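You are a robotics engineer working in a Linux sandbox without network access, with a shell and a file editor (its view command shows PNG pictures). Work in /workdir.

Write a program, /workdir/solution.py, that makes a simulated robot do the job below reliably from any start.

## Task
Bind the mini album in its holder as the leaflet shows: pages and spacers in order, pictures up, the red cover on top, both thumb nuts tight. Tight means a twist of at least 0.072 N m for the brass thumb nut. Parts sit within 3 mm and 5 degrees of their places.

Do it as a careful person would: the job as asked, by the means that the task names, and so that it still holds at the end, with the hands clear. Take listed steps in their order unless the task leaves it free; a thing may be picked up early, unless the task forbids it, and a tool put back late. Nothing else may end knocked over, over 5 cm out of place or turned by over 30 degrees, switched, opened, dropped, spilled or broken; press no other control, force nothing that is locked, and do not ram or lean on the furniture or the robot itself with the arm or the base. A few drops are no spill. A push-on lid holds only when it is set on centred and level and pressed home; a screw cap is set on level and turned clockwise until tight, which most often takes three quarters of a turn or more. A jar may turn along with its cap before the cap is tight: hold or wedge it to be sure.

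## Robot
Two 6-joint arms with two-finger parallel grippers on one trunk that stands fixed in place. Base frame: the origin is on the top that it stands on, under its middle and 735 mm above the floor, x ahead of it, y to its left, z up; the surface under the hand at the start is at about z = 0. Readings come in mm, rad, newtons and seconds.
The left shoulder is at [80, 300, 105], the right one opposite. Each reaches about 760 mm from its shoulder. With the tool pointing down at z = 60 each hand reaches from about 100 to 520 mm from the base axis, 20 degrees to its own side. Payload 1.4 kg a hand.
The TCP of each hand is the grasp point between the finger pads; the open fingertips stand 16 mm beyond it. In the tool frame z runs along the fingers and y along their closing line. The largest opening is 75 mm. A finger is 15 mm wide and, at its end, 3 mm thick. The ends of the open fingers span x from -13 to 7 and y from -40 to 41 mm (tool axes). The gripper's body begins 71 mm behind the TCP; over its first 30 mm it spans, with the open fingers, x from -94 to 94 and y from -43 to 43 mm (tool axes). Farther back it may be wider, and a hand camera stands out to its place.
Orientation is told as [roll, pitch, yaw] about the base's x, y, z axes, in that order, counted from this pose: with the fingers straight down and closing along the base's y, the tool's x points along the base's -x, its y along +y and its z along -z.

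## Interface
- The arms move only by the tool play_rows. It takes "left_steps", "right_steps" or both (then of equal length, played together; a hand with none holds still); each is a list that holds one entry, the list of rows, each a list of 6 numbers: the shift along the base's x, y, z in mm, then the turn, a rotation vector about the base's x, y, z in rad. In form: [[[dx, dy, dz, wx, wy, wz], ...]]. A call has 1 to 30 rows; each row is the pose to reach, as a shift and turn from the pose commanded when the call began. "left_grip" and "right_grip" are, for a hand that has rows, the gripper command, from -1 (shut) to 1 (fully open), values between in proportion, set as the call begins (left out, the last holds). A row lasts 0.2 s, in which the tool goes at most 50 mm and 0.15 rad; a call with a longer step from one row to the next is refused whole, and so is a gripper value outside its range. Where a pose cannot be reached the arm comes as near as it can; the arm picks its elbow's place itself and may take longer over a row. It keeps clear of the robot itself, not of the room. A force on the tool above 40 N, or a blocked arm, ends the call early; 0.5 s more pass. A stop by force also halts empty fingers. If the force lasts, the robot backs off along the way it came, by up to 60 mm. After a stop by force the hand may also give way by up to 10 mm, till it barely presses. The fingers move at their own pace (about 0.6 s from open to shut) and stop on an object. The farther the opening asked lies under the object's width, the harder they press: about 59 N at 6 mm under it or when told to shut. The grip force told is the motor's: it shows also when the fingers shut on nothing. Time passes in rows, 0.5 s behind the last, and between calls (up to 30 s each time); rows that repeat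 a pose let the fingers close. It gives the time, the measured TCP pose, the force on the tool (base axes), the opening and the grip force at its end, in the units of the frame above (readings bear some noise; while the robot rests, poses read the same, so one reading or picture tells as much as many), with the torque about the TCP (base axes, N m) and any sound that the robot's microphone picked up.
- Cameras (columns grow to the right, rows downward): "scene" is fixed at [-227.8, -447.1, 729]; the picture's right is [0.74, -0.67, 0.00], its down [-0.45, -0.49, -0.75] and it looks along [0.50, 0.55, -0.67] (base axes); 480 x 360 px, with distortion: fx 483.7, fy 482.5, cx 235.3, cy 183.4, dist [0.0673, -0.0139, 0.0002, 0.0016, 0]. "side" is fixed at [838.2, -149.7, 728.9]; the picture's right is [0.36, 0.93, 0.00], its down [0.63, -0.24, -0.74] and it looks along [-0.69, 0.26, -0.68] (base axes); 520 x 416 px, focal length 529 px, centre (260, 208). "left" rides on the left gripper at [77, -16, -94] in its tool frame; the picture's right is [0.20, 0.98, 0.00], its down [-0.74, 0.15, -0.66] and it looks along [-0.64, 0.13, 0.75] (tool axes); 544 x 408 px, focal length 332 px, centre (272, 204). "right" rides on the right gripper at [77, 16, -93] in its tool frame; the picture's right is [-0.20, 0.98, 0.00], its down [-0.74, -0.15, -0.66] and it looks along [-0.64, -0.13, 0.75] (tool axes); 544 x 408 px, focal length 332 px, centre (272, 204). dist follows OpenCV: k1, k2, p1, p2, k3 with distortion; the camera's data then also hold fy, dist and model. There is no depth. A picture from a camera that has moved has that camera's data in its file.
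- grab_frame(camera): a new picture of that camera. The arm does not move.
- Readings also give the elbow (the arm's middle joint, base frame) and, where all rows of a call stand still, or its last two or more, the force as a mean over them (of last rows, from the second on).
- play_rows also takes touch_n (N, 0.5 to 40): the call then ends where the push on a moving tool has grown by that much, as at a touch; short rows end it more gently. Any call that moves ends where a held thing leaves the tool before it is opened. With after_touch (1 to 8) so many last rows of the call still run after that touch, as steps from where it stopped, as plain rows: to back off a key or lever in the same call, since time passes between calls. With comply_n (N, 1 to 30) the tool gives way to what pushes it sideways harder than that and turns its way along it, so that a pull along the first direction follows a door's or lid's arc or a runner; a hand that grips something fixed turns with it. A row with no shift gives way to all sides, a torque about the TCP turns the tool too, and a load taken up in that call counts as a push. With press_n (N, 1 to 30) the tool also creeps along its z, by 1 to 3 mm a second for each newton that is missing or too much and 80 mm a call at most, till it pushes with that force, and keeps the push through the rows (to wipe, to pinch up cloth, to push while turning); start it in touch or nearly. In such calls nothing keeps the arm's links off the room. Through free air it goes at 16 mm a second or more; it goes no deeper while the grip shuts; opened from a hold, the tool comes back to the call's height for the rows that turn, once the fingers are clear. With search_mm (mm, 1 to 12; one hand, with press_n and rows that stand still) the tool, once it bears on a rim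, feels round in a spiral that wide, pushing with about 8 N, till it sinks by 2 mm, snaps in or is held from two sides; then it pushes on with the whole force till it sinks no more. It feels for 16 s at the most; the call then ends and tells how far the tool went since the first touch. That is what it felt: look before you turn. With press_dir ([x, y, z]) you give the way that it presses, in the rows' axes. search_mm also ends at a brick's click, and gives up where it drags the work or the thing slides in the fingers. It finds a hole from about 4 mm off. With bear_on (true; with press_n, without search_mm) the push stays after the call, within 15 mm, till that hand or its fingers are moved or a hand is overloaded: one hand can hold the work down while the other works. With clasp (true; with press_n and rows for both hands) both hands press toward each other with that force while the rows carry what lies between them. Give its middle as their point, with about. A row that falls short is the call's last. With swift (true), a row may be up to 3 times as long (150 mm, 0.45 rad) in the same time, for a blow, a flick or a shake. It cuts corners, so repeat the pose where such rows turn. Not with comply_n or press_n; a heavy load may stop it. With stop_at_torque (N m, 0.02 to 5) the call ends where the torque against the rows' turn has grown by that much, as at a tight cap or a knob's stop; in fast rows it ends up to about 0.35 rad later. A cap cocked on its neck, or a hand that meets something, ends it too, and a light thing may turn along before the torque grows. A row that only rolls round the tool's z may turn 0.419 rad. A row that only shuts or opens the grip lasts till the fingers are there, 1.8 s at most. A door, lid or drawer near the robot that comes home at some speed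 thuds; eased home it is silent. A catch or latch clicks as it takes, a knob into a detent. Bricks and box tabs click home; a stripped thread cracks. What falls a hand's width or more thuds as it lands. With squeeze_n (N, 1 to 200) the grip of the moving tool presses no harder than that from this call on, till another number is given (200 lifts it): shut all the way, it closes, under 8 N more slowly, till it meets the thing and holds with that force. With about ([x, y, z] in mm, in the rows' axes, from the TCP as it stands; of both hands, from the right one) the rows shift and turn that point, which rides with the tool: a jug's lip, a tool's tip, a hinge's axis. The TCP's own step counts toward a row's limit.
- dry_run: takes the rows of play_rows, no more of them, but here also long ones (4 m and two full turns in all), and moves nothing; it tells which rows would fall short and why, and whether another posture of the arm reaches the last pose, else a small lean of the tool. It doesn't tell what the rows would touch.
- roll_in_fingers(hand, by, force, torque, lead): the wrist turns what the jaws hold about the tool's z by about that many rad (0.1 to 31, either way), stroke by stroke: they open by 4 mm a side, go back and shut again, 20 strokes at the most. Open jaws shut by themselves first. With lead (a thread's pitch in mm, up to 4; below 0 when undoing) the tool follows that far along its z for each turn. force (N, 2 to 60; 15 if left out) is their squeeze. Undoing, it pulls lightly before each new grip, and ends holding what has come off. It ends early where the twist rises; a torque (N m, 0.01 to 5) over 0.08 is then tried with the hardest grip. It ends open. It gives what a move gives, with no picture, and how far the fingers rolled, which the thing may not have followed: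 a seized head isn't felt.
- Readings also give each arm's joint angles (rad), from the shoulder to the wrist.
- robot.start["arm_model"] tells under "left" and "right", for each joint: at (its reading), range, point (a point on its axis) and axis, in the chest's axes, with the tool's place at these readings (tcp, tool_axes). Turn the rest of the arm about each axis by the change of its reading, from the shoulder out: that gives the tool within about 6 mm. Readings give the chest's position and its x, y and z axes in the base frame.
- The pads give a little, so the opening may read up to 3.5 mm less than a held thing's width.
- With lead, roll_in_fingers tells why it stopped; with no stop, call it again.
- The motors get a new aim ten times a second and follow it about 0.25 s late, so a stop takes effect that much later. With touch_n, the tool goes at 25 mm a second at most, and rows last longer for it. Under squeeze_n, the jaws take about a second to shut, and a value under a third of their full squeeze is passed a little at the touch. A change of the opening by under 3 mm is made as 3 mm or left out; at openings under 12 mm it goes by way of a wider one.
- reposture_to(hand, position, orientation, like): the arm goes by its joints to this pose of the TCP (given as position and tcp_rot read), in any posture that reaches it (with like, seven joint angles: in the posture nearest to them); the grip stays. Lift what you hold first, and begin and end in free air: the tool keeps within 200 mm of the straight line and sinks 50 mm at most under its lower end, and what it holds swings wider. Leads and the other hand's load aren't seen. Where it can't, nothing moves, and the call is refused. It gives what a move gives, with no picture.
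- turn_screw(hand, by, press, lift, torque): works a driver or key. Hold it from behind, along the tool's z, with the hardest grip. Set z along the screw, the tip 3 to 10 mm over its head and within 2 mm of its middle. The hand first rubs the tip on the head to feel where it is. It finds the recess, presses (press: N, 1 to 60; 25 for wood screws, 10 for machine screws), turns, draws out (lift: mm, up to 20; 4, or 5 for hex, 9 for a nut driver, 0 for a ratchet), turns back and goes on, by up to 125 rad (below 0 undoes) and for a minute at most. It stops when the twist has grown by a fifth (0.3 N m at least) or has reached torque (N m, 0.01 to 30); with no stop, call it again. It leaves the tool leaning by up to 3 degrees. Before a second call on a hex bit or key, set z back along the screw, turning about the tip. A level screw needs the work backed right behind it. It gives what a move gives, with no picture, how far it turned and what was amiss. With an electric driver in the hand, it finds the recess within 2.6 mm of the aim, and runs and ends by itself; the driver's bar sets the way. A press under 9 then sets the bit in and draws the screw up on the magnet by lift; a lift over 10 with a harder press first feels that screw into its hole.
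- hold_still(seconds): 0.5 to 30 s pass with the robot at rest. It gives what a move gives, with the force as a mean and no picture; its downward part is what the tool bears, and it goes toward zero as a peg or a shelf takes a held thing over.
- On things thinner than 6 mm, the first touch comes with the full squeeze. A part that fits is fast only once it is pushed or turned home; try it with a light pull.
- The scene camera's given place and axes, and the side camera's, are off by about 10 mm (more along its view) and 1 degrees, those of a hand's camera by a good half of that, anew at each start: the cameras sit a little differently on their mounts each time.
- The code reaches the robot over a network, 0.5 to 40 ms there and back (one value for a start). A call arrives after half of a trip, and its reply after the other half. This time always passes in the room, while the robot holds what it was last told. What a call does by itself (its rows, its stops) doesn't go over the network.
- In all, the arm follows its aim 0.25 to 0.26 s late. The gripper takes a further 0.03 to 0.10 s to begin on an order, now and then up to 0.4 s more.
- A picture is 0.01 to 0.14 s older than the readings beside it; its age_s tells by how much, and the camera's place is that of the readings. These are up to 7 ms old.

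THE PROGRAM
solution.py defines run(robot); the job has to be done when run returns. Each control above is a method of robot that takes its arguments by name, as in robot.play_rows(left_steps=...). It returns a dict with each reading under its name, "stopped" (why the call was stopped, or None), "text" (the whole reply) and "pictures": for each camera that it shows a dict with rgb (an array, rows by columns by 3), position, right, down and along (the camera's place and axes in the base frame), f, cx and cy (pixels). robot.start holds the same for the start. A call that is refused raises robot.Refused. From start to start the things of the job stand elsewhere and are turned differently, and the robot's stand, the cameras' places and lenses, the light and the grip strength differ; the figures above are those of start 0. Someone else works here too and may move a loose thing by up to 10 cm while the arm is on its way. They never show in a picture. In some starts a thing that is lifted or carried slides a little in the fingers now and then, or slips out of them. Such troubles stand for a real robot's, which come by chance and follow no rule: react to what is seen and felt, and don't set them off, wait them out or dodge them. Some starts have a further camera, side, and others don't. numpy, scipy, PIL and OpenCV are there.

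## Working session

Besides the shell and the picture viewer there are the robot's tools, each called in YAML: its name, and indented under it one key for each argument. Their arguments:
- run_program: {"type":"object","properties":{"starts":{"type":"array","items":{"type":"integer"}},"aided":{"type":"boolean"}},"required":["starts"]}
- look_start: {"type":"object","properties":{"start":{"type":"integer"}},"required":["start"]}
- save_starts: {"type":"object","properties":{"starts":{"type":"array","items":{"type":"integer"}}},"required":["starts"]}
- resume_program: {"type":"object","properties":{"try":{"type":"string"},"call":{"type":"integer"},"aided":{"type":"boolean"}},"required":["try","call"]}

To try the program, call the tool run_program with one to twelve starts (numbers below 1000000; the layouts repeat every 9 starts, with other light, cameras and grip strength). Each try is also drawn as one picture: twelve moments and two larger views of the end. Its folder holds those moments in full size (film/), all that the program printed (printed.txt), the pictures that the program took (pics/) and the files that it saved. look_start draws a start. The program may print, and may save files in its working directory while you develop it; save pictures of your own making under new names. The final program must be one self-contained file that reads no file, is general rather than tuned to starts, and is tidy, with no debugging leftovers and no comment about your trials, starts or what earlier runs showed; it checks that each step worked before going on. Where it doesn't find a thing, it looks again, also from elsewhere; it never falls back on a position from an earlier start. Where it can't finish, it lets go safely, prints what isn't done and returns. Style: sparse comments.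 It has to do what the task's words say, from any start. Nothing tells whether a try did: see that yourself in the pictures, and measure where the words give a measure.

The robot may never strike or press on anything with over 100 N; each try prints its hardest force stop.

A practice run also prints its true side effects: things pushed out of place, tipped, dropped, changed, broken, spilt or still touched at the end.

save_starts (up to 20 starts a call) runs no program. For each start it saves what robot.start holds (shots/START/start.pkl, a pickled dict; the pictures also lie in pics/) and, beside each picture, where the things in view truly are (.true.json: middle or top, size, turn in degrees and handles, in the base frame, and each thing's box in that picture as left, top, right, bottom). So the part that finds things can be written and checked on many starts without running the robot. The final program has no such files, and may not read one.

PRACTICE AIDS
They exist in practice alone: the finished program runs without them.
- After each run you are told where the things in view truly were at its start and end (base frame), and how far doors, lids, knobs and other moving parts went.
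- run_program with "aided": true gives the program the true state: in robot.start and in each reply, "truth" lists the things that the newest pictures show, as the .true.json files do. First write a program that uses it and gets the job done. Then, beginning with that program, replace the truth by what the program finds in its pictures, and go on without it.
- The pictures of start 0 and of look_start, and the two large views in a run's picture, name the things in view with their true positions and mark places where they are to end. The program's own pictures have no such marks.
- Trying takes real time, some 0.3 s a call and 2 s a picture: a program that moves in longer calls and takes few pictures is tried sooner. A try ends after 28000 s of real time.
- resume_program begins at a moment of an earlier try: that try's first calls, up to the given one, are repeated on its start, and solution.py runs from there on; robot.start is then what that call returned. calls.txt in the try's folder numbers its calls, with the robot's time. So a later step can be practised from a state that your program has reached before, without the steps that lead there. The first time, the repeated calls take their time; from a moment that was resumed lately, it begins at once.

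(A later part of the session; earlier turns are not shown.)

```bash
cd /workdir && cat dev/build.py && cat src/a_geometry.py src/b_models.py
```

```text
import sys,glob
# build.py final | dev | path/to/experiment.py  [replay_run calls]
mode=sys.argv[1]
t=''.join(open(f).read() for f in sorted(glob.glob('/workdir/src/*.py')))
if mode=='final': t=''.join(l for l in t.splitlines(True) if not l.rstrip().endswith('# DEV'))
else:
    if mode!='dev': t+='\n\n'+open(mode).read()
    t+='\nQUIET=120\nREPLAY=%r\n'%((sys.argv[2],int(sys.argv[3])) if len(sys.argv)>2 else None,)
    t+=open('/workdir/dev/rec.py').read()
open('/workdir/solution.py','w').write(t)
compile(t,'solution.py','exec');print(len(t.splitlines()),'lines')
"""Binds the post-bound mini album: pages and spacers onto the posts, then both thumb nuts.

Lengths are in mm, poses are 4x4 matrices. A part's frame lies in the middle of its top
face, with x along its length and y toward its hinge edge.
"""
import contextlib
import math

import cv2
import numpy as np
from scipy.spatial.transform import Rotation

DOWN = np.diag([-1.0, 1.0, -1.0])


def turn(w):
    return cv2.Rodrigues(np.asarray(w, float))[0]


def pose(p=(0, 0, 0), R=np.eye(3)):
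    T = np.eye(4)
    T[:3, :3], T[:3, 3] = R, p
    return T


def flat(x, y, z, yaw=0.0):
    return pose((x, y, z), turn((0, 0, yaw)))


def tool(p, yaw=0.0, pitch=0.0, roll=0.0):
    return pose(p, Rotation.from_euler("xyz", [roll, pitch, yaw]).as_matrix() @ DOWN)


def inv(T):
    return pose(-T[:3, :3].T @ T[:3, 3], T[:3, :3].T)


def apply(T, points):
    return np.asarray(points, float) @ T[:3, :3].T + T[:3, 3]


def diff(A, B):
    """The shift and turn, in base axes, that take pose B to pose A."""
    return np.r_[A[:3, 3] - B[:3, 3], Rotation.from_matrix(A[:3, :3] @ B[:3, :3].T).as_rotvec()]


def moved(T, d):
    return pose(T[:3, 3] + d[:3], turn(d[3:]) @ T[:3, :3])


def raised(T, dz):
    return pose((0, 0, dz)) @ T


def yaw_of(T):
    return math.atan2(-T[0, 1], T[1, 1])


def wrap(angle):
    return (angle + math.pi) % (2 * math.pi) - math.pi


def norm(v):
    return float(np.linalg.norm(v))


def spread(*sigmas):
    return np.diag(np.square(sigmas))


def lever(arm):
    """Carries a shift and turn over to a point this far from where they were given."""
    return np.block([[np.eye(3), np.cross(arm, np.eye(3))], [np.zeros((3, 3)), np.eye(3)]])


def both(R):
    return np.kron(np.eye(2), R)


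class Chain:
    """Kinematics of one arm."""

    def __init__(self, start, side):
        model, chest = start["arm_model"][side], np.array(start["chest position"])
        self.used = [i for i, axis in enumerate(model["axis"]) if any(axis)]
        self.zero, self.range, self.point, self.axis = (
            np.array(model[key], float)[self.used] for key in ("at", "range", "point", "axis"))
        self.point += chest
        self.axis /= np.linalg.norm(self.axis, axis=1)[:, None]
        self.tcp = pose(model["tcp"] + chest, Rotation.from_matrix(np.array(model["tool_axes"]).T).as_matrix())

    def forward(self, q):
        """The tool's pose, its Jacobian and the joints' places."""
        T, points, axes = np.eye(4), [], []
        for axis, point, angle in zip(self.axis, self.point, q - self.zero):
            points.append(apply(T, point))
            axes.append(T[:3, :3] @ axis)
            R = turn(axis * angle)
            T = T @ pose(point - R @ point, R)
        T, points, axes = T @ self.tcp, np.array(points), np.array(axes)
        return T, np.c_[np.cross(axes, T[:3, 3] - points), axes].T, points

    def seed(self, T):
        """Joint angles from which to seek a pose with the fingers down."""
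        q, (x, y) = self.zero.copy(), T[:2, 3] - self.point[0, :2]
        q[0] = math.atan2(y, x) * self.axis[0, 2]
        q[5] = wrap(yaw_of(T) - math.atan2(y, x)) * np.sign(self.axis[5, 2])
        return q

    def inverse(self, T, q):
        """Joint angles near q for the pose T, and how far they stay from their ends (below 0: no way)."""
        scale = np.array([1, 1, 1, 200, 200, 200.0])
        for _ in range(25):
            now, J, _ = self.forward(q)
            error, J = diff(T, now) * scale, J * scale[:, None]
            if norm(error) < 0.005:
                return q, float(np.minimum(q - self.range[:, 0], self.range[:, 1] - q).min())
            step = np.linalg.solve(J.T @ J + 4 * np.eye(6), J.T @ error)
            q = q + step * min(1.0, 0.3 / np.abs(step).max())
        return q, -1.0


# ---------------------------------------------------------------- shapes of the things
# An outline is an array of edge samples: point (3), direction (3), is-a-thin-line, curve number.

THICK, PHOTO, WALL, HALF_LENGTH, BEVEL = 3.0, 3.0, 2.4, 60.0, 0.13
HOLE_X, HOLE_Y, HOLE_R = 40.0, 21.0, 3.22
HOLDER_Z, POST_HEIGHT, SHANK_HEIGHT, POST_R, TIP_R = 17.0, 40.0, 30.8, 2.4, 1.5
REST_Z = 9.0
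NUT_R, NUT_HEIGHT, KNURL_HEIGHT, BORE_R, PITCH = 8.7, 11.0, 8.2, 2.73, 0.8
TIP_Z = 16.0
FINGER_FRONT = np.array([[6, 2.88, 14.5], [5.84, 4.09, 8], [5.7, 5.67, 0], [5.62, 7.55, -10], [5.59, 10.02, -16],
                         [5.49, 13.53, -24], [5.2, 18.9, -36], [7, 29, -56]])
FINGER_BACK = np.array([[6, 0, 16], [-5.45, 0, 16], [-9.03, 0, 12], [-14.55, 0, 6], [-19.41, 0, 0], [-31.1, 0, -16]])


def line(a, b, thin=0, step=2.0):
    a, b = np.array(a, float), np.array(b, float)
    n = max(2, int(norm(b - a) / step))
    points = a + (np.arange(n)[:, None] + 0.5) / n * (b - a)
    return np.c_[points, np.tile((b - a) / norm(b - a), (n, 1)), np.full(n, thin)]


def ring(x, y, z, r, n=20):
    t = np.arange(n) * 2 * math.pi / n
    return np.c_[x + r * np.cos(t), y + r * np.sin(t), np.full(n, z), -np.sin(t), np.cos(t), np.zeros((n, 2))]


def outline(curves):
    return np.vstack([np.c_[curve, np.full(len(curve), i)] for i, curve in enumerate(curves)])


def box(a, b, z0, z1, x=0.0, y=0.0):
    return np.array([[x + i * a, y + j * b, z] for i in (-1, 1) for j in (-1, 1) for z in (z0, z1)])


def sides(a, b, eye):
    """Each side of a rectangle, with how far the eye stands outside it."""
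    return [((a, -b), (a, b), eye[0] - a), ((a, b), (-a, b), eye[1] - b),
            ((-a, b), (-a, -b), -eye[0] - a), ((-a, -b), (a, -b), -eye[1] - b)]


def cylinder_sides(x, y, r, z0, z1, eye, step=2.0):
    toward = (eye[:2] - (x, y)) / max(norm(eye[:2] - (x, y)), 1.01 * r)
    c = r / max(norm(eye[:2] - (x, y)), 1.01 * r)
    feet = [(x, y) + r * (c * toward + s * math.sqrt(1 - c * c) * toward[::-1] * (1, -1)) for s in (-1, 1)]
    return [line((*foot, z0), (*foot, z1), step=step) for foot in feet]


def bore(x, y, r, depth, eye):
    """A hole's upper rim, and as much of its lower rim as shows."""
    lower = ring(x, y, -depth, r, 28)
    crossing = lower[:, :2] + (eye[:2] - lower[:, :2]) * depth / (eye[2] + depth)
    return np.vstack([ring(x, y, 0, r, 28), lower[np.linalg.norm(crossing - (x, y), axis=1) < r - 0.5]])


class Sheet:
    """A page, the cover or a spacer. It is on the posts once its underside is lower than threaded."""
    in_grip, aim_limits = spread(0.8, 0.3, 0.6, 0.012, 0.012, 0.012), (0.38, 1.2, 0.04, 0.005)
    sliding = spread(4, 0, 2, 0, 0.1, 0)

    def __init__(self, name, colour, half_width=29.0):
        self.name, self.colour, self.half = name, colour, half_width
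        self.is_page, self.ground = half_width > 10, REST_Z
        self.width, self.height, self.threaded = 2 * half_width, THICK, SHANK_HEIGHT - 1.0
        self.hole_y = HOLE_Y if self.is_page else 0.0
        self.holes = np.array([[-HOLE_X, self.hole_y, 0], [HOLE_X, self.hole_y, 0]])
        self.hull = box(HALF_LENGTH, half_width, -THICK, 0)
        self.patch = np.array([[x, self.hole_y + y, 0] for y in (-4, 0, 4) for x in (-54, -49, *range(-30, 31, 5), 49, 54)])
        self.yaws = np.radians(np.arange(0, 360 if self.is_page else 180, 3))

    def edges(self, eye):
        curves = []
        for p, q, outside in sides(HALF_LENGTH - BEVEL, self.half - BEVEL, eye):
            face = WALL * max(outside, 0) / eye[2]
            levels = (0,) if face == 0 else (-WALL,) if face < 1.0 else (0, -WALL)
            curves.append(np.vstack([line((*p, z), (*q, z), step=2.0 if norm(np.subtract(p, q)) > 20 else 1.0)[1:-1]
                                     for z in levels]))
        curves += [bore(*hole[:2], HOLE_R, WALL, eye) for hole in self.holes]
        if self.is_page:
            curves.append(line((-58, 13, 0), (58, 13, 0), thin=1))
        return outline(curves)


class Holder:
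    """The holder with the back cover and its posts; its frame lies on the back cover."""
    name, colour = "holder", "red"
    patch = np.array([[x, y, 0] for y in (15, 17) for x in range(-56, -42, 2)]
                     + [[x, y, 0] for y in (15, 17) for x in range(-10, 30, 3)], float)
    yaws = np.radians(np.arange(0, 360, 3))
    profile = ((-0.96, -0.75), (0, -3.95), (-0.16, -15.8))

    def __init__(self):
        self.stack = 0.0

    def edges(self, eye):
        curves = []
        for i, (_, _, outside) in enumerate(sides(77, 45.93, eye)):
            out, z = max(self.profile, key=lambda corner: (corner[0] - outside) / (eye[2] - corner[1]))
            p, q, _ = sides(77 + out, 45.93 + out, eye)[i]
            curves.append(line((*p, z), (*q, z))[1:-1])
        curves += [ring(x, y, 0.3, 3.56) for x in (-69.06, 69.06) for y in (-37.95, 37.95)]
        if self.stack == 0:
            corners = [(-56.05, -26.05, 0), (56.05, -26.05, 0), (56.05, 12.2, 0), (-56.05, 12.2, 0)]
            curves += [line(corners[i - 1], corners[i]) for i in range(4)]
        return outline(curves)


class Posts:
    """Both posts from a height up, in the back cover's frame."""

    def __init__(self, bare_from):
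        self.bare_from = min(bare_from, POST_HEIGHT - 3)

    def edges(self, eye):
        curves = []
        for x in (-HOLE_X, HOLE_X):
            curves += cylinder_sides(x, HOLE_Y, POST_R, self.bare_from, POST_HEIGHT - 2, eye, 1.0)
            shoulder, tip = ring(x, HOLE_Y, POST_HEIGHT - 2, POST_R, 36), ring(x, HOLE_Y, POST_HEIGHT, TIP_R, 36)
            lean = (tip[:, :2] - (x, HOLE_Y)) / TIP_R @ ((x, HOLE_Y) - eye[:2]) * 2 / (eye[2] - POST_HEIGHT)
            curves.append(np.where(lean[:, None] > POST_R - TIP_R, tip, shoulder)[lean > 0])
        return outline(curves)


class Nut:
    name, colour = "thumb nut", "brass"
    is_page, ground, width, height, threaded = False, 0.0, 18.0, NUT_HEIGHT, POST_HEIGHT - 3.5
    in_grip, aim_limits = spread(6, 0.3, 8, 0.012, 0.012, 0.012), (0.4, 1.2, 0.04, 0.15)
    sliding = spread(0, 0, 0, 0, 0.1, 0)
    hole_y, holes = 0.0, np.zeros((1, 3))
    hull = np.vstack([ring(0, 0, z, 9.2, 12)[:, :3] for z in (0, -NUT_HEIGHT)])
    patch = ring(0, 0, 0, 5.8, 12)[:, :3]
    yaws = np.zeros(1)

    def edges(self, eye):
        foot = ring(0, 0, -KNURL_HEIGHT, NUT_R, 40)
        foot = foot[foot[:, :2] @ eye[:2] > NUT_R ** 2 + 0.2 * NUT_R * norm(eye[:2])]
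        return outline([ring(0, 0, 0, NUT_R, 40), ring(0, 0, 0, BORE_R), foot,
                        *cylinder_sides(0, 0, NUT_R, 1 - KNURL_HEIGHT, -1, eye, 1.0)])


class Fingers:
    """The open fingers in the tool's frame."""

    def __init__(self, gap):
        self.gap = gap

    def placed(self, points, side):
        return points * (1, side, 1) + (0, side * self.gap / 2, 0)

    def edges(self, eye=None):
        curves = []
        for side in (-1, 1):
            for path in (FINGER_FRONT[:6], FINGER_BACK):
                path = self.placed(path, side)
                curves.append(np.vstack([line(a, b, step=1.0) for a, b in zip(path, path[1:])]))
        return outline(curves)

    def hulls(self):
        slices = [np.array([[x, y, z], [x, 0, z], [back, 0, z], [back, 0.8 * y, z]]) for x, y, z, back in (
            (6, 2.6, 16, -5.5), (5.7, 5.7, 0, -19.5), (5.6, 7.6, -10, -27), (5.5, 13.6, -24, -38),
            (5.5, 19.5, -36, -50), (8, 31, -58, -75))]
        return [self.placed(np.vstack(pair), side) for side in (-1, 1) for pair in zip(slices, slices[1:])]
```

```bash
cd /workdir && cat src/c_vision.py src/d_arm.py
```

```text
# ---------------------------------------------------------------- vision

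# Each colour: hue and its tolerance in degrees, least and greatest saturation.
COLOURS = {"blue": (213, 16, 0.35, 1.0), "yellow": (49, 12, 0.42, 1.0), "pink": (328, 24, 0.14, 0.56),
           "green": (102, 24, 0.33, 1.0), "red": (354, 13, 0.52, 1.0), "white": (0, 999, 0.0, 0.2),
           "brown": (29, 12, 0.28, 0.78), "brass": (41, 12, 0.5, 1.0)}


def sample(image, uv):
    uv = np.clip(uv, -1e4, 1e4).astype(np.float32)
    grid = uv if uv.ndim == 3 else uv[None]
    values = cv2.remap(image, grid[..., 0], grid[..., 1], cv2.INTER_LINEAR)
    return values if uv.ndim == 3 else values[0]


def likeness(rgb, colour):
    hue, spread, low, high = COLOURS[colour]
    hsv = cv2.cvtColor(np.atleast_3d(rgb).reshape(-1, 1, 3).astype(np.float32), cv2.COLOR_RGB2HSV)[:, 0]
    off = np.abs((hsv[:, 0] - hue + 180) % 360 - 180)
    margin = np.minimum((spread - off) / 6, np.minimum(hsv[:, 1] - low + (low == 0), high - hsv[:, 1] + (high == 1)) / 0.08)
    return np.clip(0.5 + margin, 0, 1).reshape(rgb.shape[:-1]).astype(np.float32)


class Fit:
    """A thing's pose T as found in one picture, with how well it is known and how well the edges agree."""

    def __init__(self, T, information, good, seen, curve):
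        self.T, self.information, self.curve = T, information, curve
        self.good, self.seen = good, seen
        self.visible = float(seen.mean())
        self.support = float(good.sum() / max(seen.sum(), 1))

    def support_of(self, *curves):
        chosen = np.isin(self.curve, curves)
        return float(self.good[chosen].sum() / max(self.seen[chosen].sum(), 0.3 * chosen.sum(), 1))


class Shot:
    """A picture, the pose T of the camera that took it, and the pixels that are known to be blocked."""

    def __init__(self, picture, T):
        self.image = picture["rgb"].astype(np.float32)
        self.f, self.centre = picture["f"], np.array([picture["cx"], picture["cy"]]) - 0.5
        self.T = T
        self.free = np.zeros(self.image.shape[:2], np.uint8)
        self.free[3:-3, 3:-3] = 1
        pixels = self.image[:240:4, ::4].reshape(-1, 3) + 1
        grey = pixels[(pixels.min(1) > 0.72 * pixels.max(1)) & (pixels.min(1) > 70) & (pixels.max(1) < 250)]
        self.balance = np.median(grey.mean(1, keepdims=True) / grey, axis=0) if len(grey) > 200 else np.ones(3)

    def project(self, T, points):
        X = apply(inv(self.T) @ T, points)
        return X[..., :2] / np.maximum(X[..., 2:], 1.0) * self.f + self.centre

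    def ray_to(self, uv, z):
        ray = np.c_[(np.atleast_2d(uv) - self.centre) / self.f, np.ones(len(np.atleast_2d(uv)))] @ self.T[:3, :3].T
        return self.T[:3, 3] + ray * ((z - self.T[2, 3]) / np.minimum(ray[:, 2:], -1e-3))

    def without(self, T, hulls, margin=2):
        """The same picture with what lies behind these convex bodies left out."""
        shot = object.__new__(Shot)
        shot.__dict__.update(self.__dict__, free=self.free.copy())
        for hull in hulls:
            corners = cv2.convexHull(np.clip(self.project(T, hull), -3000, 3000).round().astype(np.int32))
            cv2.fillConvexPoly(shot.free, corners, 0)
            cv2.polylines(shot.free, [corners], True, 0, 2 * margin + 1)
        return shot

    def sees(self, T, points):
        return sample(self.free.astype(np.float32), self.project(T, points)) > 0.99

    def colour_match(self, thing, T):
        seen = self.sees(T, thing.patch)
        rgb = sample(self.image, self.project(T, thing.patch))[seen] * self.balance
        return float(likeness(rgb, thing.colour).mean()) if seen.sum() > 3 else 0.0

    def trace(self, T, edges, reach):
        """For each edge sample: its normal in the picture, how far off the picture's edge lies, its contrast."""
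        uv = self.project(T, edges[:, :3])
        along = self.project(T, edges[:, :3] + 0.1 * edges[:, 3:6]) - uv
        along /= np.linalg.norm(along, axis=1)[:, None] + 1e-9
        normal = along[:, ::-1] * (1, -1)
        offsets = np.arange(-reach - 2, reach + 2.01, 0.5)
        across = uv[:, None] + offsets[None, :, None] * normal[:, None]
        profile = sum(sample(self.image, across + k * along[:, None]) for k in (-1, 0, 1)) / 3
        grey = profile.mean(2)
        step = np.linalg.norm(profile[:, 5:-1] + profile[:, 4:-2] - profile[:, 2:-4] - profile[:, 1:-5], axis=2) / 3
        before, after = profile[:, :-6], profile[:, 6:]
        ridge = np.linalg.norm((before + after) / 2 - profile[:, 3:-3], axis=2) - np.linalg.norm(before - after, axis=2) / 4
        response, offsets = np.where(edges[:, 6:7] > 0, np.maximum(ridge, 0) / 1.5, step), offsets[3:-3]
        left, middle, right = response[:, :-2], response[:, 1:-1], response[:, 2:]
        merit = np.sqrt(middle) * np.exp(-(offsets[1:-1] / reach) ** 2) * ((middle >= left) & (middle > right))
        rows, best = np.arange(len(uv)), merit.argmax(1)
        left, middle, right = left[rows, best], middle[rows, best], right[rows, best]
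        offset = offsets[best + 1] + 0.25 * np.clip((right - left) / np.maximum(2 * middle - left - right, 1e-6), -1, 1)
        contrast = middle / (grey[rows, best + 4] + 30) * (merit[rows, best] > 0)
        seen = sample(self.free.astype(np.float32), uv) > 0.99
        return uv, normal, offset, contrast * seen, seen

    def fit(self, thing, T, doubt, reaches=(6, 4, 3, 2, 1.5, 1.5), expected=None):
        """Pulls the thing's outline onto the picture's edges. doubt: the covariance (own axes) round expected."""
        prior, expected = np.linalg.inv(doubt), T if expected is None else expected
        for reach in reaches:
            edges = thing.edges(apply(inv(T), self.T[:3, 3]))
            uv, normal, offset, contrast, seen = self.trace(T, edges, reach)
            J = np.stack([((self.project(T @ moved(np.eye(4), d * 1e-4), edges[:, :3]) - uv) * normal).sum(1) * 1e4
                          for d in np.eye(6)], axis=1)
            away, step = diff(inv(T) @ expected, np.eye(4)), np.zeros(6)
            for scale in np.array([1.0, 0.6, 0.4, 0.3, 0.3]) * reach:
                weight = np.clip(contrast / 0.1 - 0.25, 0, 1) / (1 + ((offset - J @ step) / scale) ** 2) ** 2 / reach ** 2
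                information = J.T @ (J * weight[:, None])
                step = np.linalg.solve(information + prior, J.T @ (weight * offset) + prior @ away)
            T = T @ moved(np.eye(4), step)
        good = seen & (contrast > 0.04) & (np.abs(offset - J @ step) < 0.9)
        return Fit(T, information, good, seen, edges[:, 7])

    def best_fit(self, thing, starts, doubt, expected, reaches=(4, 3, 2, 1.5, 1.5)):
        """The best of the fits from these poses; neighbouring edges may lead a single one astray."""
        fit = max((self.fit(thing, T, doubt, reaches, expected) for T in starts), key=lambda f: f.good.sum())
        ahead = np.r_[(fit.T[:3, 3] - self.T[:3, 3])[:2], 0]
        others = [self.fit(thing, pose(way * ahead / norm(ahead)) @ fit.T, doubt, (2, 1.5, 1.5), expected) for way in (-1.4, 1.4)]
        return max([fit] + others, key=lambda f: f.good.sum())

    def search(self, thing, plane, half, yaws, count, cell=1.5):
        """The likeliest poses of a thing that lies in the xy plane of a frame, up to half from its origin."""
        edges = thing.edges(np.array([0, 0, 1e4]))
        edges = edges[edges[:, 2] > -2]
        size = int(np.linalg.norm(edges[:, :2], axis=1).max() / cell) + 4
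        n = int(half / cell) + size
        fine = (np.arange(4 * n + 2) - 2 * n - 0.5) * cell / 2
        uv = self.project(plane, np.stack([*np.meshgrid(fine, fine), np.zeros((len(fine),) * 2)], axis=2))
        free = cv2.erode(sample(self.free, uv), np.ones((3, 3), np.uint8))
        view = sample(self.image, uv)
        log = cv2.GaussianBlur(np.log(view + 30), (0, 0), 0.8)
        gx, gy = cv2.Sobel(log, cv2.CV_32F, 1, 0), cv2.Sobel(log, cv2.CV_32F, 0, 1)
        power = np.sqrt((gx * gx + gy * gy).sum(2))
        gain = free / (power * power + 0.25)
        layers = np.dstack([(gx * gx - gy * gy).sum(2) * gain, 2 * (gx * gy).sum(2) * gain,
                            likeness(view * self.balance, thing.colour) * free]).astype(np.float32)
        layers = cv2.GaussianBlur(cv2.resize(layers, (2 * n + 1,) * 2, interpolation=cv2.INTER_AREA), (0, 0), 0.8)
        scores = []
        for yaw in yaws:
            R, template = turn((0, 0, yaw)), np.zeros((2 * size + 1, 2 * size + 1, 3), np.float32)
            cells = np.round(edges[:, :3] @ R.T / cell).astype(int) + size
            angle = 2 * (np.arctan2(edges[:, 4], edges[:, 3]) + yaw)
            np.add.at(template, (cells[:, 1], cells[:, 0]), -np.c_[np.cos(angle), np.sin(angle), 0 * angle] / len(edges))
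            cells = np.round(thing.patch @ R.T / cell).astype(int) + size
            np.add.at(template, (cells[:, 1], cells[:, 0], 2), (0.1 if thing.colour == "white" else 0.4) / len(cells))
            scores.append(cv2.matchTemplate(layers, template, cv2.TM_CCORR))
        scores, found = np.array(scores), []
        for _ in range(count):
            k, row, col = np.unravel_index(scores.argmax(), scores.shape)
            found.append(plane @ flat((col - n + size) * cell, (row - n + size) * cell, 0, yaws[k]))
            alike = np.abs(wrap(np.asarray(yaws) - yaws[k])) < 0.2
            scores[alike, max(row - 2, 0):row + 3, max(col - 2, 0):col + 3] = -1
        return found


# ---------------------------------------------------------------- arms

class Trouble(Exception):
    """A step did not work."""


class Calibration:
    """Kalman filter for how far each hand truly is from its readings, and for the holder's place."""
    LOCAL = np.array([0.5] * 3 + [0.004] * 3)
    ARM = np.r_[[0.04] * 6, [0.02] * 3, [6] * 3, [0.02] * 3, [2] * 3, [0.015] * 3, LOCAL]

    def __init__(self):
        self.P = spread(*self.ARM, *self.ARM, 40, 40, 0.2)
        self.x = np.zeros(len(self.P))
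        self.first_seen = self.untouched = None

    @property
    def holder(self):
        return self.first_seen @ flat(*self.x[-3:-1], 0, self.x[-1])

    def basis(self, index, T, J):
        """The effect on the hand of joint zeros, sag, the arm's footing, the hand's seat and a local rest."""
        B, n = np.zeros((6, len(self.x))), len(self.ARM)
        B[:, index * n:(index + 1) * n] = np.c_[J, J[:, 1:4] * J[2, 1:4] / 300, lever(T[:3, 3] - (250, 80, 0)),
                                                both(T[:3, :3]), np.eye(6)]
        return B

    def forget(self, index, travel):
        local = np.arange(-6, 0) + (index + 1) * len(self.ARM)
        keep = math.exp(-travel / 0.6) * (1 - 0.1 * min(1.0, travel / 0.004))
        self.x[local] *= keep
        self.P[local] *= keep
        self.P[:, local] *= keep
        self.P[local, local] += (1 - keep ** 2) * self.LOCAL ** 2
        if travel > 0.1:
            self.untouched = None

    def loosen(self, index):
        """Allows for a hand that is pushed off its readings. Views from one place share their errors, so only the last counts."""
        local = np.arange(-6, 0) + (index + 1) * len(self.ARM)
        shift, self.untouched = self.x[local[:3]], self.untouched or (self.x, self.P)
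        self.x, self.P = (state.copy() for state in self.untouched)
        self.P[local] = self.P[:, local] = 0
        self.P[local, local] = np.square([1.8] * 3 + [0.005] * 3)
        self.x[local] = np.r_[shift, 0, 0, 0]

    def learn(self, H, doubt, offset, information):
        gain = self.P @ H.T @ np.linalg.inv(doubt)
        self.x += gain @ offset
        self.P -= gain @ (doubt - np.linalg.inv(np.linalg.inv(doubt) + information)) @ gain.T


def camera_pose(picture):
    axes = np.c_[picture["right"], picture["down"], picture["along"]]
    return pose(picture["position"], Rotation.from_matrix(axes).as_matrix())


class Arm:
    """One arm with its camera. told is the pose that is read, aim the one commanded, hand the true one."""
    DEAD_BAND = np.array([0.007, 0.018, 0.014, 0.009, 0.010, 0.010])
    ALL, WRIST, SHOULDER, UP = [0, 1, 2, 3, 4, 5], [3, 4, 5], [1], np.eye(6)[2]

    def __init__(self, robot, side, calibration):
        self.robot, self.side, self.calibration = robot, side, calibration
        self.index, self.sign = (0, 1) if side == "left" else (1, -1)
        self.chain, self.told = Chain(robot.start, side), None
        self.read(robot.start)
        self.aim, self.aim_known, self.band = self.told, True, np.array([-self.DEAD_BAND, self.DEAD_BAND])
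        self.mount = inv(self.told) @ camera_pose(robot.start["pictures"][side])

    def read(self, reply):
        self.q = np.array(reply[self.side + "_joint angles"])[self.chain.used]
        by_joints, self.J, _ = self.chain.forward(self.q)
        self.gap, self.force = reply[self.side + "_finger_gap"], np.array(reply[self.side + "_ft_force"])
        self.twist = reply[self.side + "_wrist_torque"][2]
        roll, pitch, yaw = reply[self.side + "_tcp_rot"]
        told = tool(reply[self.side + "_position"], yaw, pitch, roll)
        told = moved(told, diff(by_joints, told) / 2)
        if self.told is not None:
            self.calibration.forget(self.index, norm(diff(told, self.told) * ([1 / 300] * 3 + [1] * 3)))
        self.told = told

    @property
    def hand(self):
        return moved(self.told, self.calibration.basis(self.index, self.told, self.J) @ self.calibration.x)

    @property
    def lag(self):
        return np.linalg.solve(self.J, diff(self.aim, self.told))

    def solve(self, goal):
        """The reading at which the hand is at a true pose, its joint angles and the room that they have left."""
        told, q = goal, self.chain.seed(goal)
        for _ in range(3):
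            q, room = self.chain.inverse(told, q)
            if room <= -1:
                break
            told = moved(goal, -self.calibration.basis(self.index, told, self.chain.forward(q)[1]) @ self.calibration.x)
        return told, q, room

    def is_free(self, *goals):
        """Whether the arm reaches these poses in turn and stays clear of the robot, also with the lean that it truly has."""
        told = [self.solve(goal)[0] for goal in goals]
        leaning = [pose(T[:3, 3], goal[:3, :3]) for T, goal in zip(told, goals)]
        for path, fault in ((told, "fall short"), (leaning, "robot's body")):
            rows = [diff(T, self.aim).tolist() for T in path]
            if fault in self.robot.dry_run(**{self.side + "_steps": [rows]})["text"]:
                return False
        return True

    def play(self, path, grip=None, **options):
        """Runs through the commanded poses."""
        if grip is not None:
            options[self.side + "_grip"] = float(np.clip(grip / 37.5 - 1, -1, 1))
        for first in range(0, len(path), 30):
            part = path[first:first + 30]
            options[self.side + "_steps"] = [[diff(T, self.aim).tolist() for T in part]]
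            self.reply = self.robot.play_rows(**options)
            self.read(self.reply)
            if self.reply["stopped"] or "out of reach" in self.reply["text"]:
                print("   short:", self.side, self.reply["stopped"], [l for l in self.reply["text"].splitlines() if "reach" in l])  # DEV
                self.aim, self.aim_known = self.told, False
                raise Trouble(f"the {self.side} arm stopped short")
            self.aim = part[-1]

    def renew_aim(self):
        """A stop leaves the commanded pose unknown; in free air, this sets it anew."""
        goal = raised(self.told, 5)
        angles = Rotation.from_matrix(goal[:3, :3] @ DOWN).as_euler("xyz")
        self.read(self.robot.reposture_to(hand=self.side, position=goal[:3, 3].tolist(), orientation=angles.tolist(),
                                          like=list(self.reply[self.side + "_joint angles"])))
        self.aim, self.aim_known = goal, True

    def within_range(self, q):
        return np.clip(q, self.chain.range[:, 0] + 0.015, self.chain.range[:, 1] - 0.015)

    def follow(self, joints, unhindered=True, **options):
        """Runs through these joint angles, leading each joint by its dead band."""
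        q, lag, path = self.chain.inverse(self.told, self.q)[0], self.lag, []
        for target in joints:
            lag = np.clip(lag + 5 * (target - q), *self.band)
            path.append(self.chain.forward(self.within_range(target + lag))[0])
            q, drive = target, target - q
        self.play(self.spaced(path), **options)
        if unhindered and norm(self.force) < 6:
            for end, way in enumerate((-1, 1)):
                sliding = (way * drive > 0.002) & (lag == self.band[end])
                seen = way * np.clip(way * self.lag, 0.5 * self.DEAD_BAND, 1.8 * self.DEAD_BAND)
                self.band[end] += 0.25 * sliding * (seen - self.band[end])

    def spaced(self, aims, step=45.0):
        path = [self.aim]
        for aim in aims:
            start, d = path[-1], diff(aim, path[-1])
            n = max(1, math.ceil(norm(d[:3]) / step), math.ceil(norm(d[3:]) / 0.14))
            path += [moved(start, d * (i + 1) / n) for i in range(n)]
        return path[1:] + path[-1:]

    def go(self, goal, step=12.0, **options):
        """Moves the hand in a straight line to a true pose."""
        d, q, joints = diff(self.solve(goal)[0], self.told), self.q, []
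        n = max(2, math.ceil(max(norm(d[:3]), 200 * norm(d[3:])) / step))
        for i in range(n):
            q = self.chain.inverse(moved(self.told, d * (i + 1) / n), q)[0]
            joints.append(q)
        self.follow(joints, **options)

    def travel(self, goal, **options):
        """Swings the hand through the air to a true pose, no lower than its way's ends."""
        (told, end, _), joints = self.solve(goal), []
        n = 3 + math.ceil(max(norm(told[:3, 3] - self.told[:3, 3]) / 24, np.abs(end - self.q).max() / 0.09))
        for i in range(1, n + 1):
            part = (i / n + 0.5 - 0.5 * math.cos(math.pi * i / n)) / 2
            q = self.q + part * (end - self.q)
            T = self.chain.forward(q)[0]
            sag = self.told[2, 3] + part * (told[2, 3] - self.told[2, 3]) - T[2, 3]
            joints.append(self.chain.inverse(raised(T, sag), q)[0] if sag > 0 else q)
        self.follow(joints, **options)

    def error(self, goal, point):
        return np.r_[apply(goal, point) - apply(self.hand, point), diff(goal, self.hand)[3:]]

    def jacobian(self, point):
        return lever(self.hand[:3, :3] @ point) @ self.J

    def joint_steps(self, error, point, joints, weights):
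        dq = np.zeros(6)
        dq[joints] = np.linalg.lstsq(self.jacobian(point)[:, joints] * np.c_[weights], error * weights, rcond=None)[0]
        return dq

    def lead_for(self, dq):
        """How far the command has to lead the joints to turn them by dq; the others rest within their dead bands."""
        way, lag = np.sign(dq) * (np.abs(dq) > 0.001), self.lag
        band = np.abs(np.where(way > 0, self.band[1], self.band[0]))
        pushed = way * np.clip(way * lag, 0.8 * band, band + 0.004) + dq
        return np.where(way != 0, pushed, 0.3 * lag + 0.7 * self.band.mean(0))

    def lead_by(self, leads, step):
        leads = self.within_range(self.q + np.clip(leads, -0.07, 0.07)) - self.q
        self.play(self.spaced([moved(self.told, self.J @ lead) for lead in leads], step))

    def nudge(self, error, point, joints, weights):
        """Works off an error at a point of the hand with these joints alone; friction holds the others."""
        self.lead_by([self.lead_for(self.joint_steps(error, point, joints, weights))], 4.0)

    def lift(self, dz, point):
        self.nudge(dz * self.UP, point, self.SHOULDER, self.UP)

    def rub(self, error, point):
        """Presses down with the shoulder while the wrist rocks a point to and fro round its goal, along the hand's x."""
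        lead, before, leads = self.lead_for(self.joint_steps(error, point, self.SHOULDER, self.UP)), 0, []
        for way in (1, -1, 0):
            dq = self.joint_steps(error + np.r_[1.7 * way * self.hand[:3, 0], 0, 0, 0], point, self.WRIST, [1, 1, 0, 0, 0, 40])
            leads.append(np.r_[lead[:3], (dq + np.where(dq > before, self.band[1], self.band[0]))[3:]])
            before = dq
        self.lead_by(leads, 1.6)

    def excess(self, goal, point, limits):
        """The errors sideways, in height, in tilt and in yaw, as shares of their limits."""
        error = self.error(goal, point)
        return np.array([norm(error[:2]), abs(error[2]), norm(error[3:5]), abs(error[5])]) / limits

    def settle(self, goal, point, limits, tries=5):
        for _ in range(tries):
            error, excess = self.error(goal, point), self.excess(goal, point, limits)
            if excess.max() < 1:
                return
            if excess[2] > 1 or norm(error[:3]) > 6:
                self.nudge(error, point, self.ALL, [1, 1, 1, 150, 150, 150])
            elif excess[1] > 0.8:
                self.nudge(error, point, self.WRIST + self.SHOULDER, [1, 1, 1, 0, 0, 0.2 / limits[3]])
            else:
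                self.nudge(error, point, self.WRIST, [1, 1, 0, 0, 0, 0.2 / limits[3]])

    def grip(self, opening, squeeze=None):
        options = {} if squeeze is None else {"squeeze_n": squeeze}
        self.play([self.aim] * (2 if opening else 5), grip=opening, **options)

    def look(self):
        self.picture = self.robot.grab_frame(camera=self.side)["pictures"][self.side]
        return Shot(self.picture, self.hand @ self.mount).without(self.hand, Fingers(self.gap).hulls())

    def find_mount(self, pictures):
        """Finds where the camera really sits from the open fingers, which stay sharp in the mean of many pictures."""
        shot = Shot(dict(pictures[0], rgb=np.mean([p["rgb"] for p in pictures], axis=0)), self.mount)
        fingers = Fingers(self.gap)
        edges = fingers.edges()
        log = cv2.GaussianBlur(np.log(shot.image.mean(2) + 10), (0, 0), 2)
        slope = np.dstack([cv2.Sobel(log, cv2.CV_32F, 1, 0), cv2.Sobel(log, cv2.CV_32F, 0, 1)])
        outward = shot.trace(np.eye(4), edges, 2)[1] * np.where(np.isin(edges[:, 7], (0, 3)), -1, 1)[:, None]
        shifts = np.stack(np.meshgrid(*[np.arange(-16, 16.1, 2)] * 3), axis=-1).reshape(-1, 3)
        score = np.tanh((sample(slope, shot.project(np.eye(4), edges[:, :3] + shifts[:, None])) * outward).sum(2)).mean(1)
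        fit = shot.fit(fingers, pose(shifts[score.argmax()]), spread(20, 20, 20, 0.012, 0.012, 0.012), expected=np.eye(4))
        print("   mount", self.side, round(fit.support, 2))  # DEV
        if fit.support < 0.4:
            raise Trouble(f"the {self.side} camera does not show the fingers")
        self.mount = inv(fit.T) @ self.mount

    def doubt(self, T, own):
        """How the filter's state shows in a thing's apparent pose, and that pose's covariance."""
        basis = self.calibration.basis(self.index, self.told, self.J)
        H = -both(T[:3, :3].T) @ lever(T[:3, 3] - self.hand[:3, 3]) @ basis
        if own is None:
            H[[0, 1, 5], [-3, -2, -1]] = 1
            own = spread(0.05, 0.05, 0.05, 0.001, 0.001, 0.001)
        return H, H @ self.calibration.P @ H.T + own

    def learn(self, shot, fit, expected, own):
        """Takes a fit into the calibration; gives the thing's pose as it stands after that."""
        H, doubt = self.doubt(expected, own)
        seen = inv(shot.T) @ fit.T
        self.calibration.learn(H, doubt, diff(inv(expected) @ fit.T, np.eye(4)), fit.information)
        shot.T = self.hand @ self.mount
        return shot.T @ seen
```

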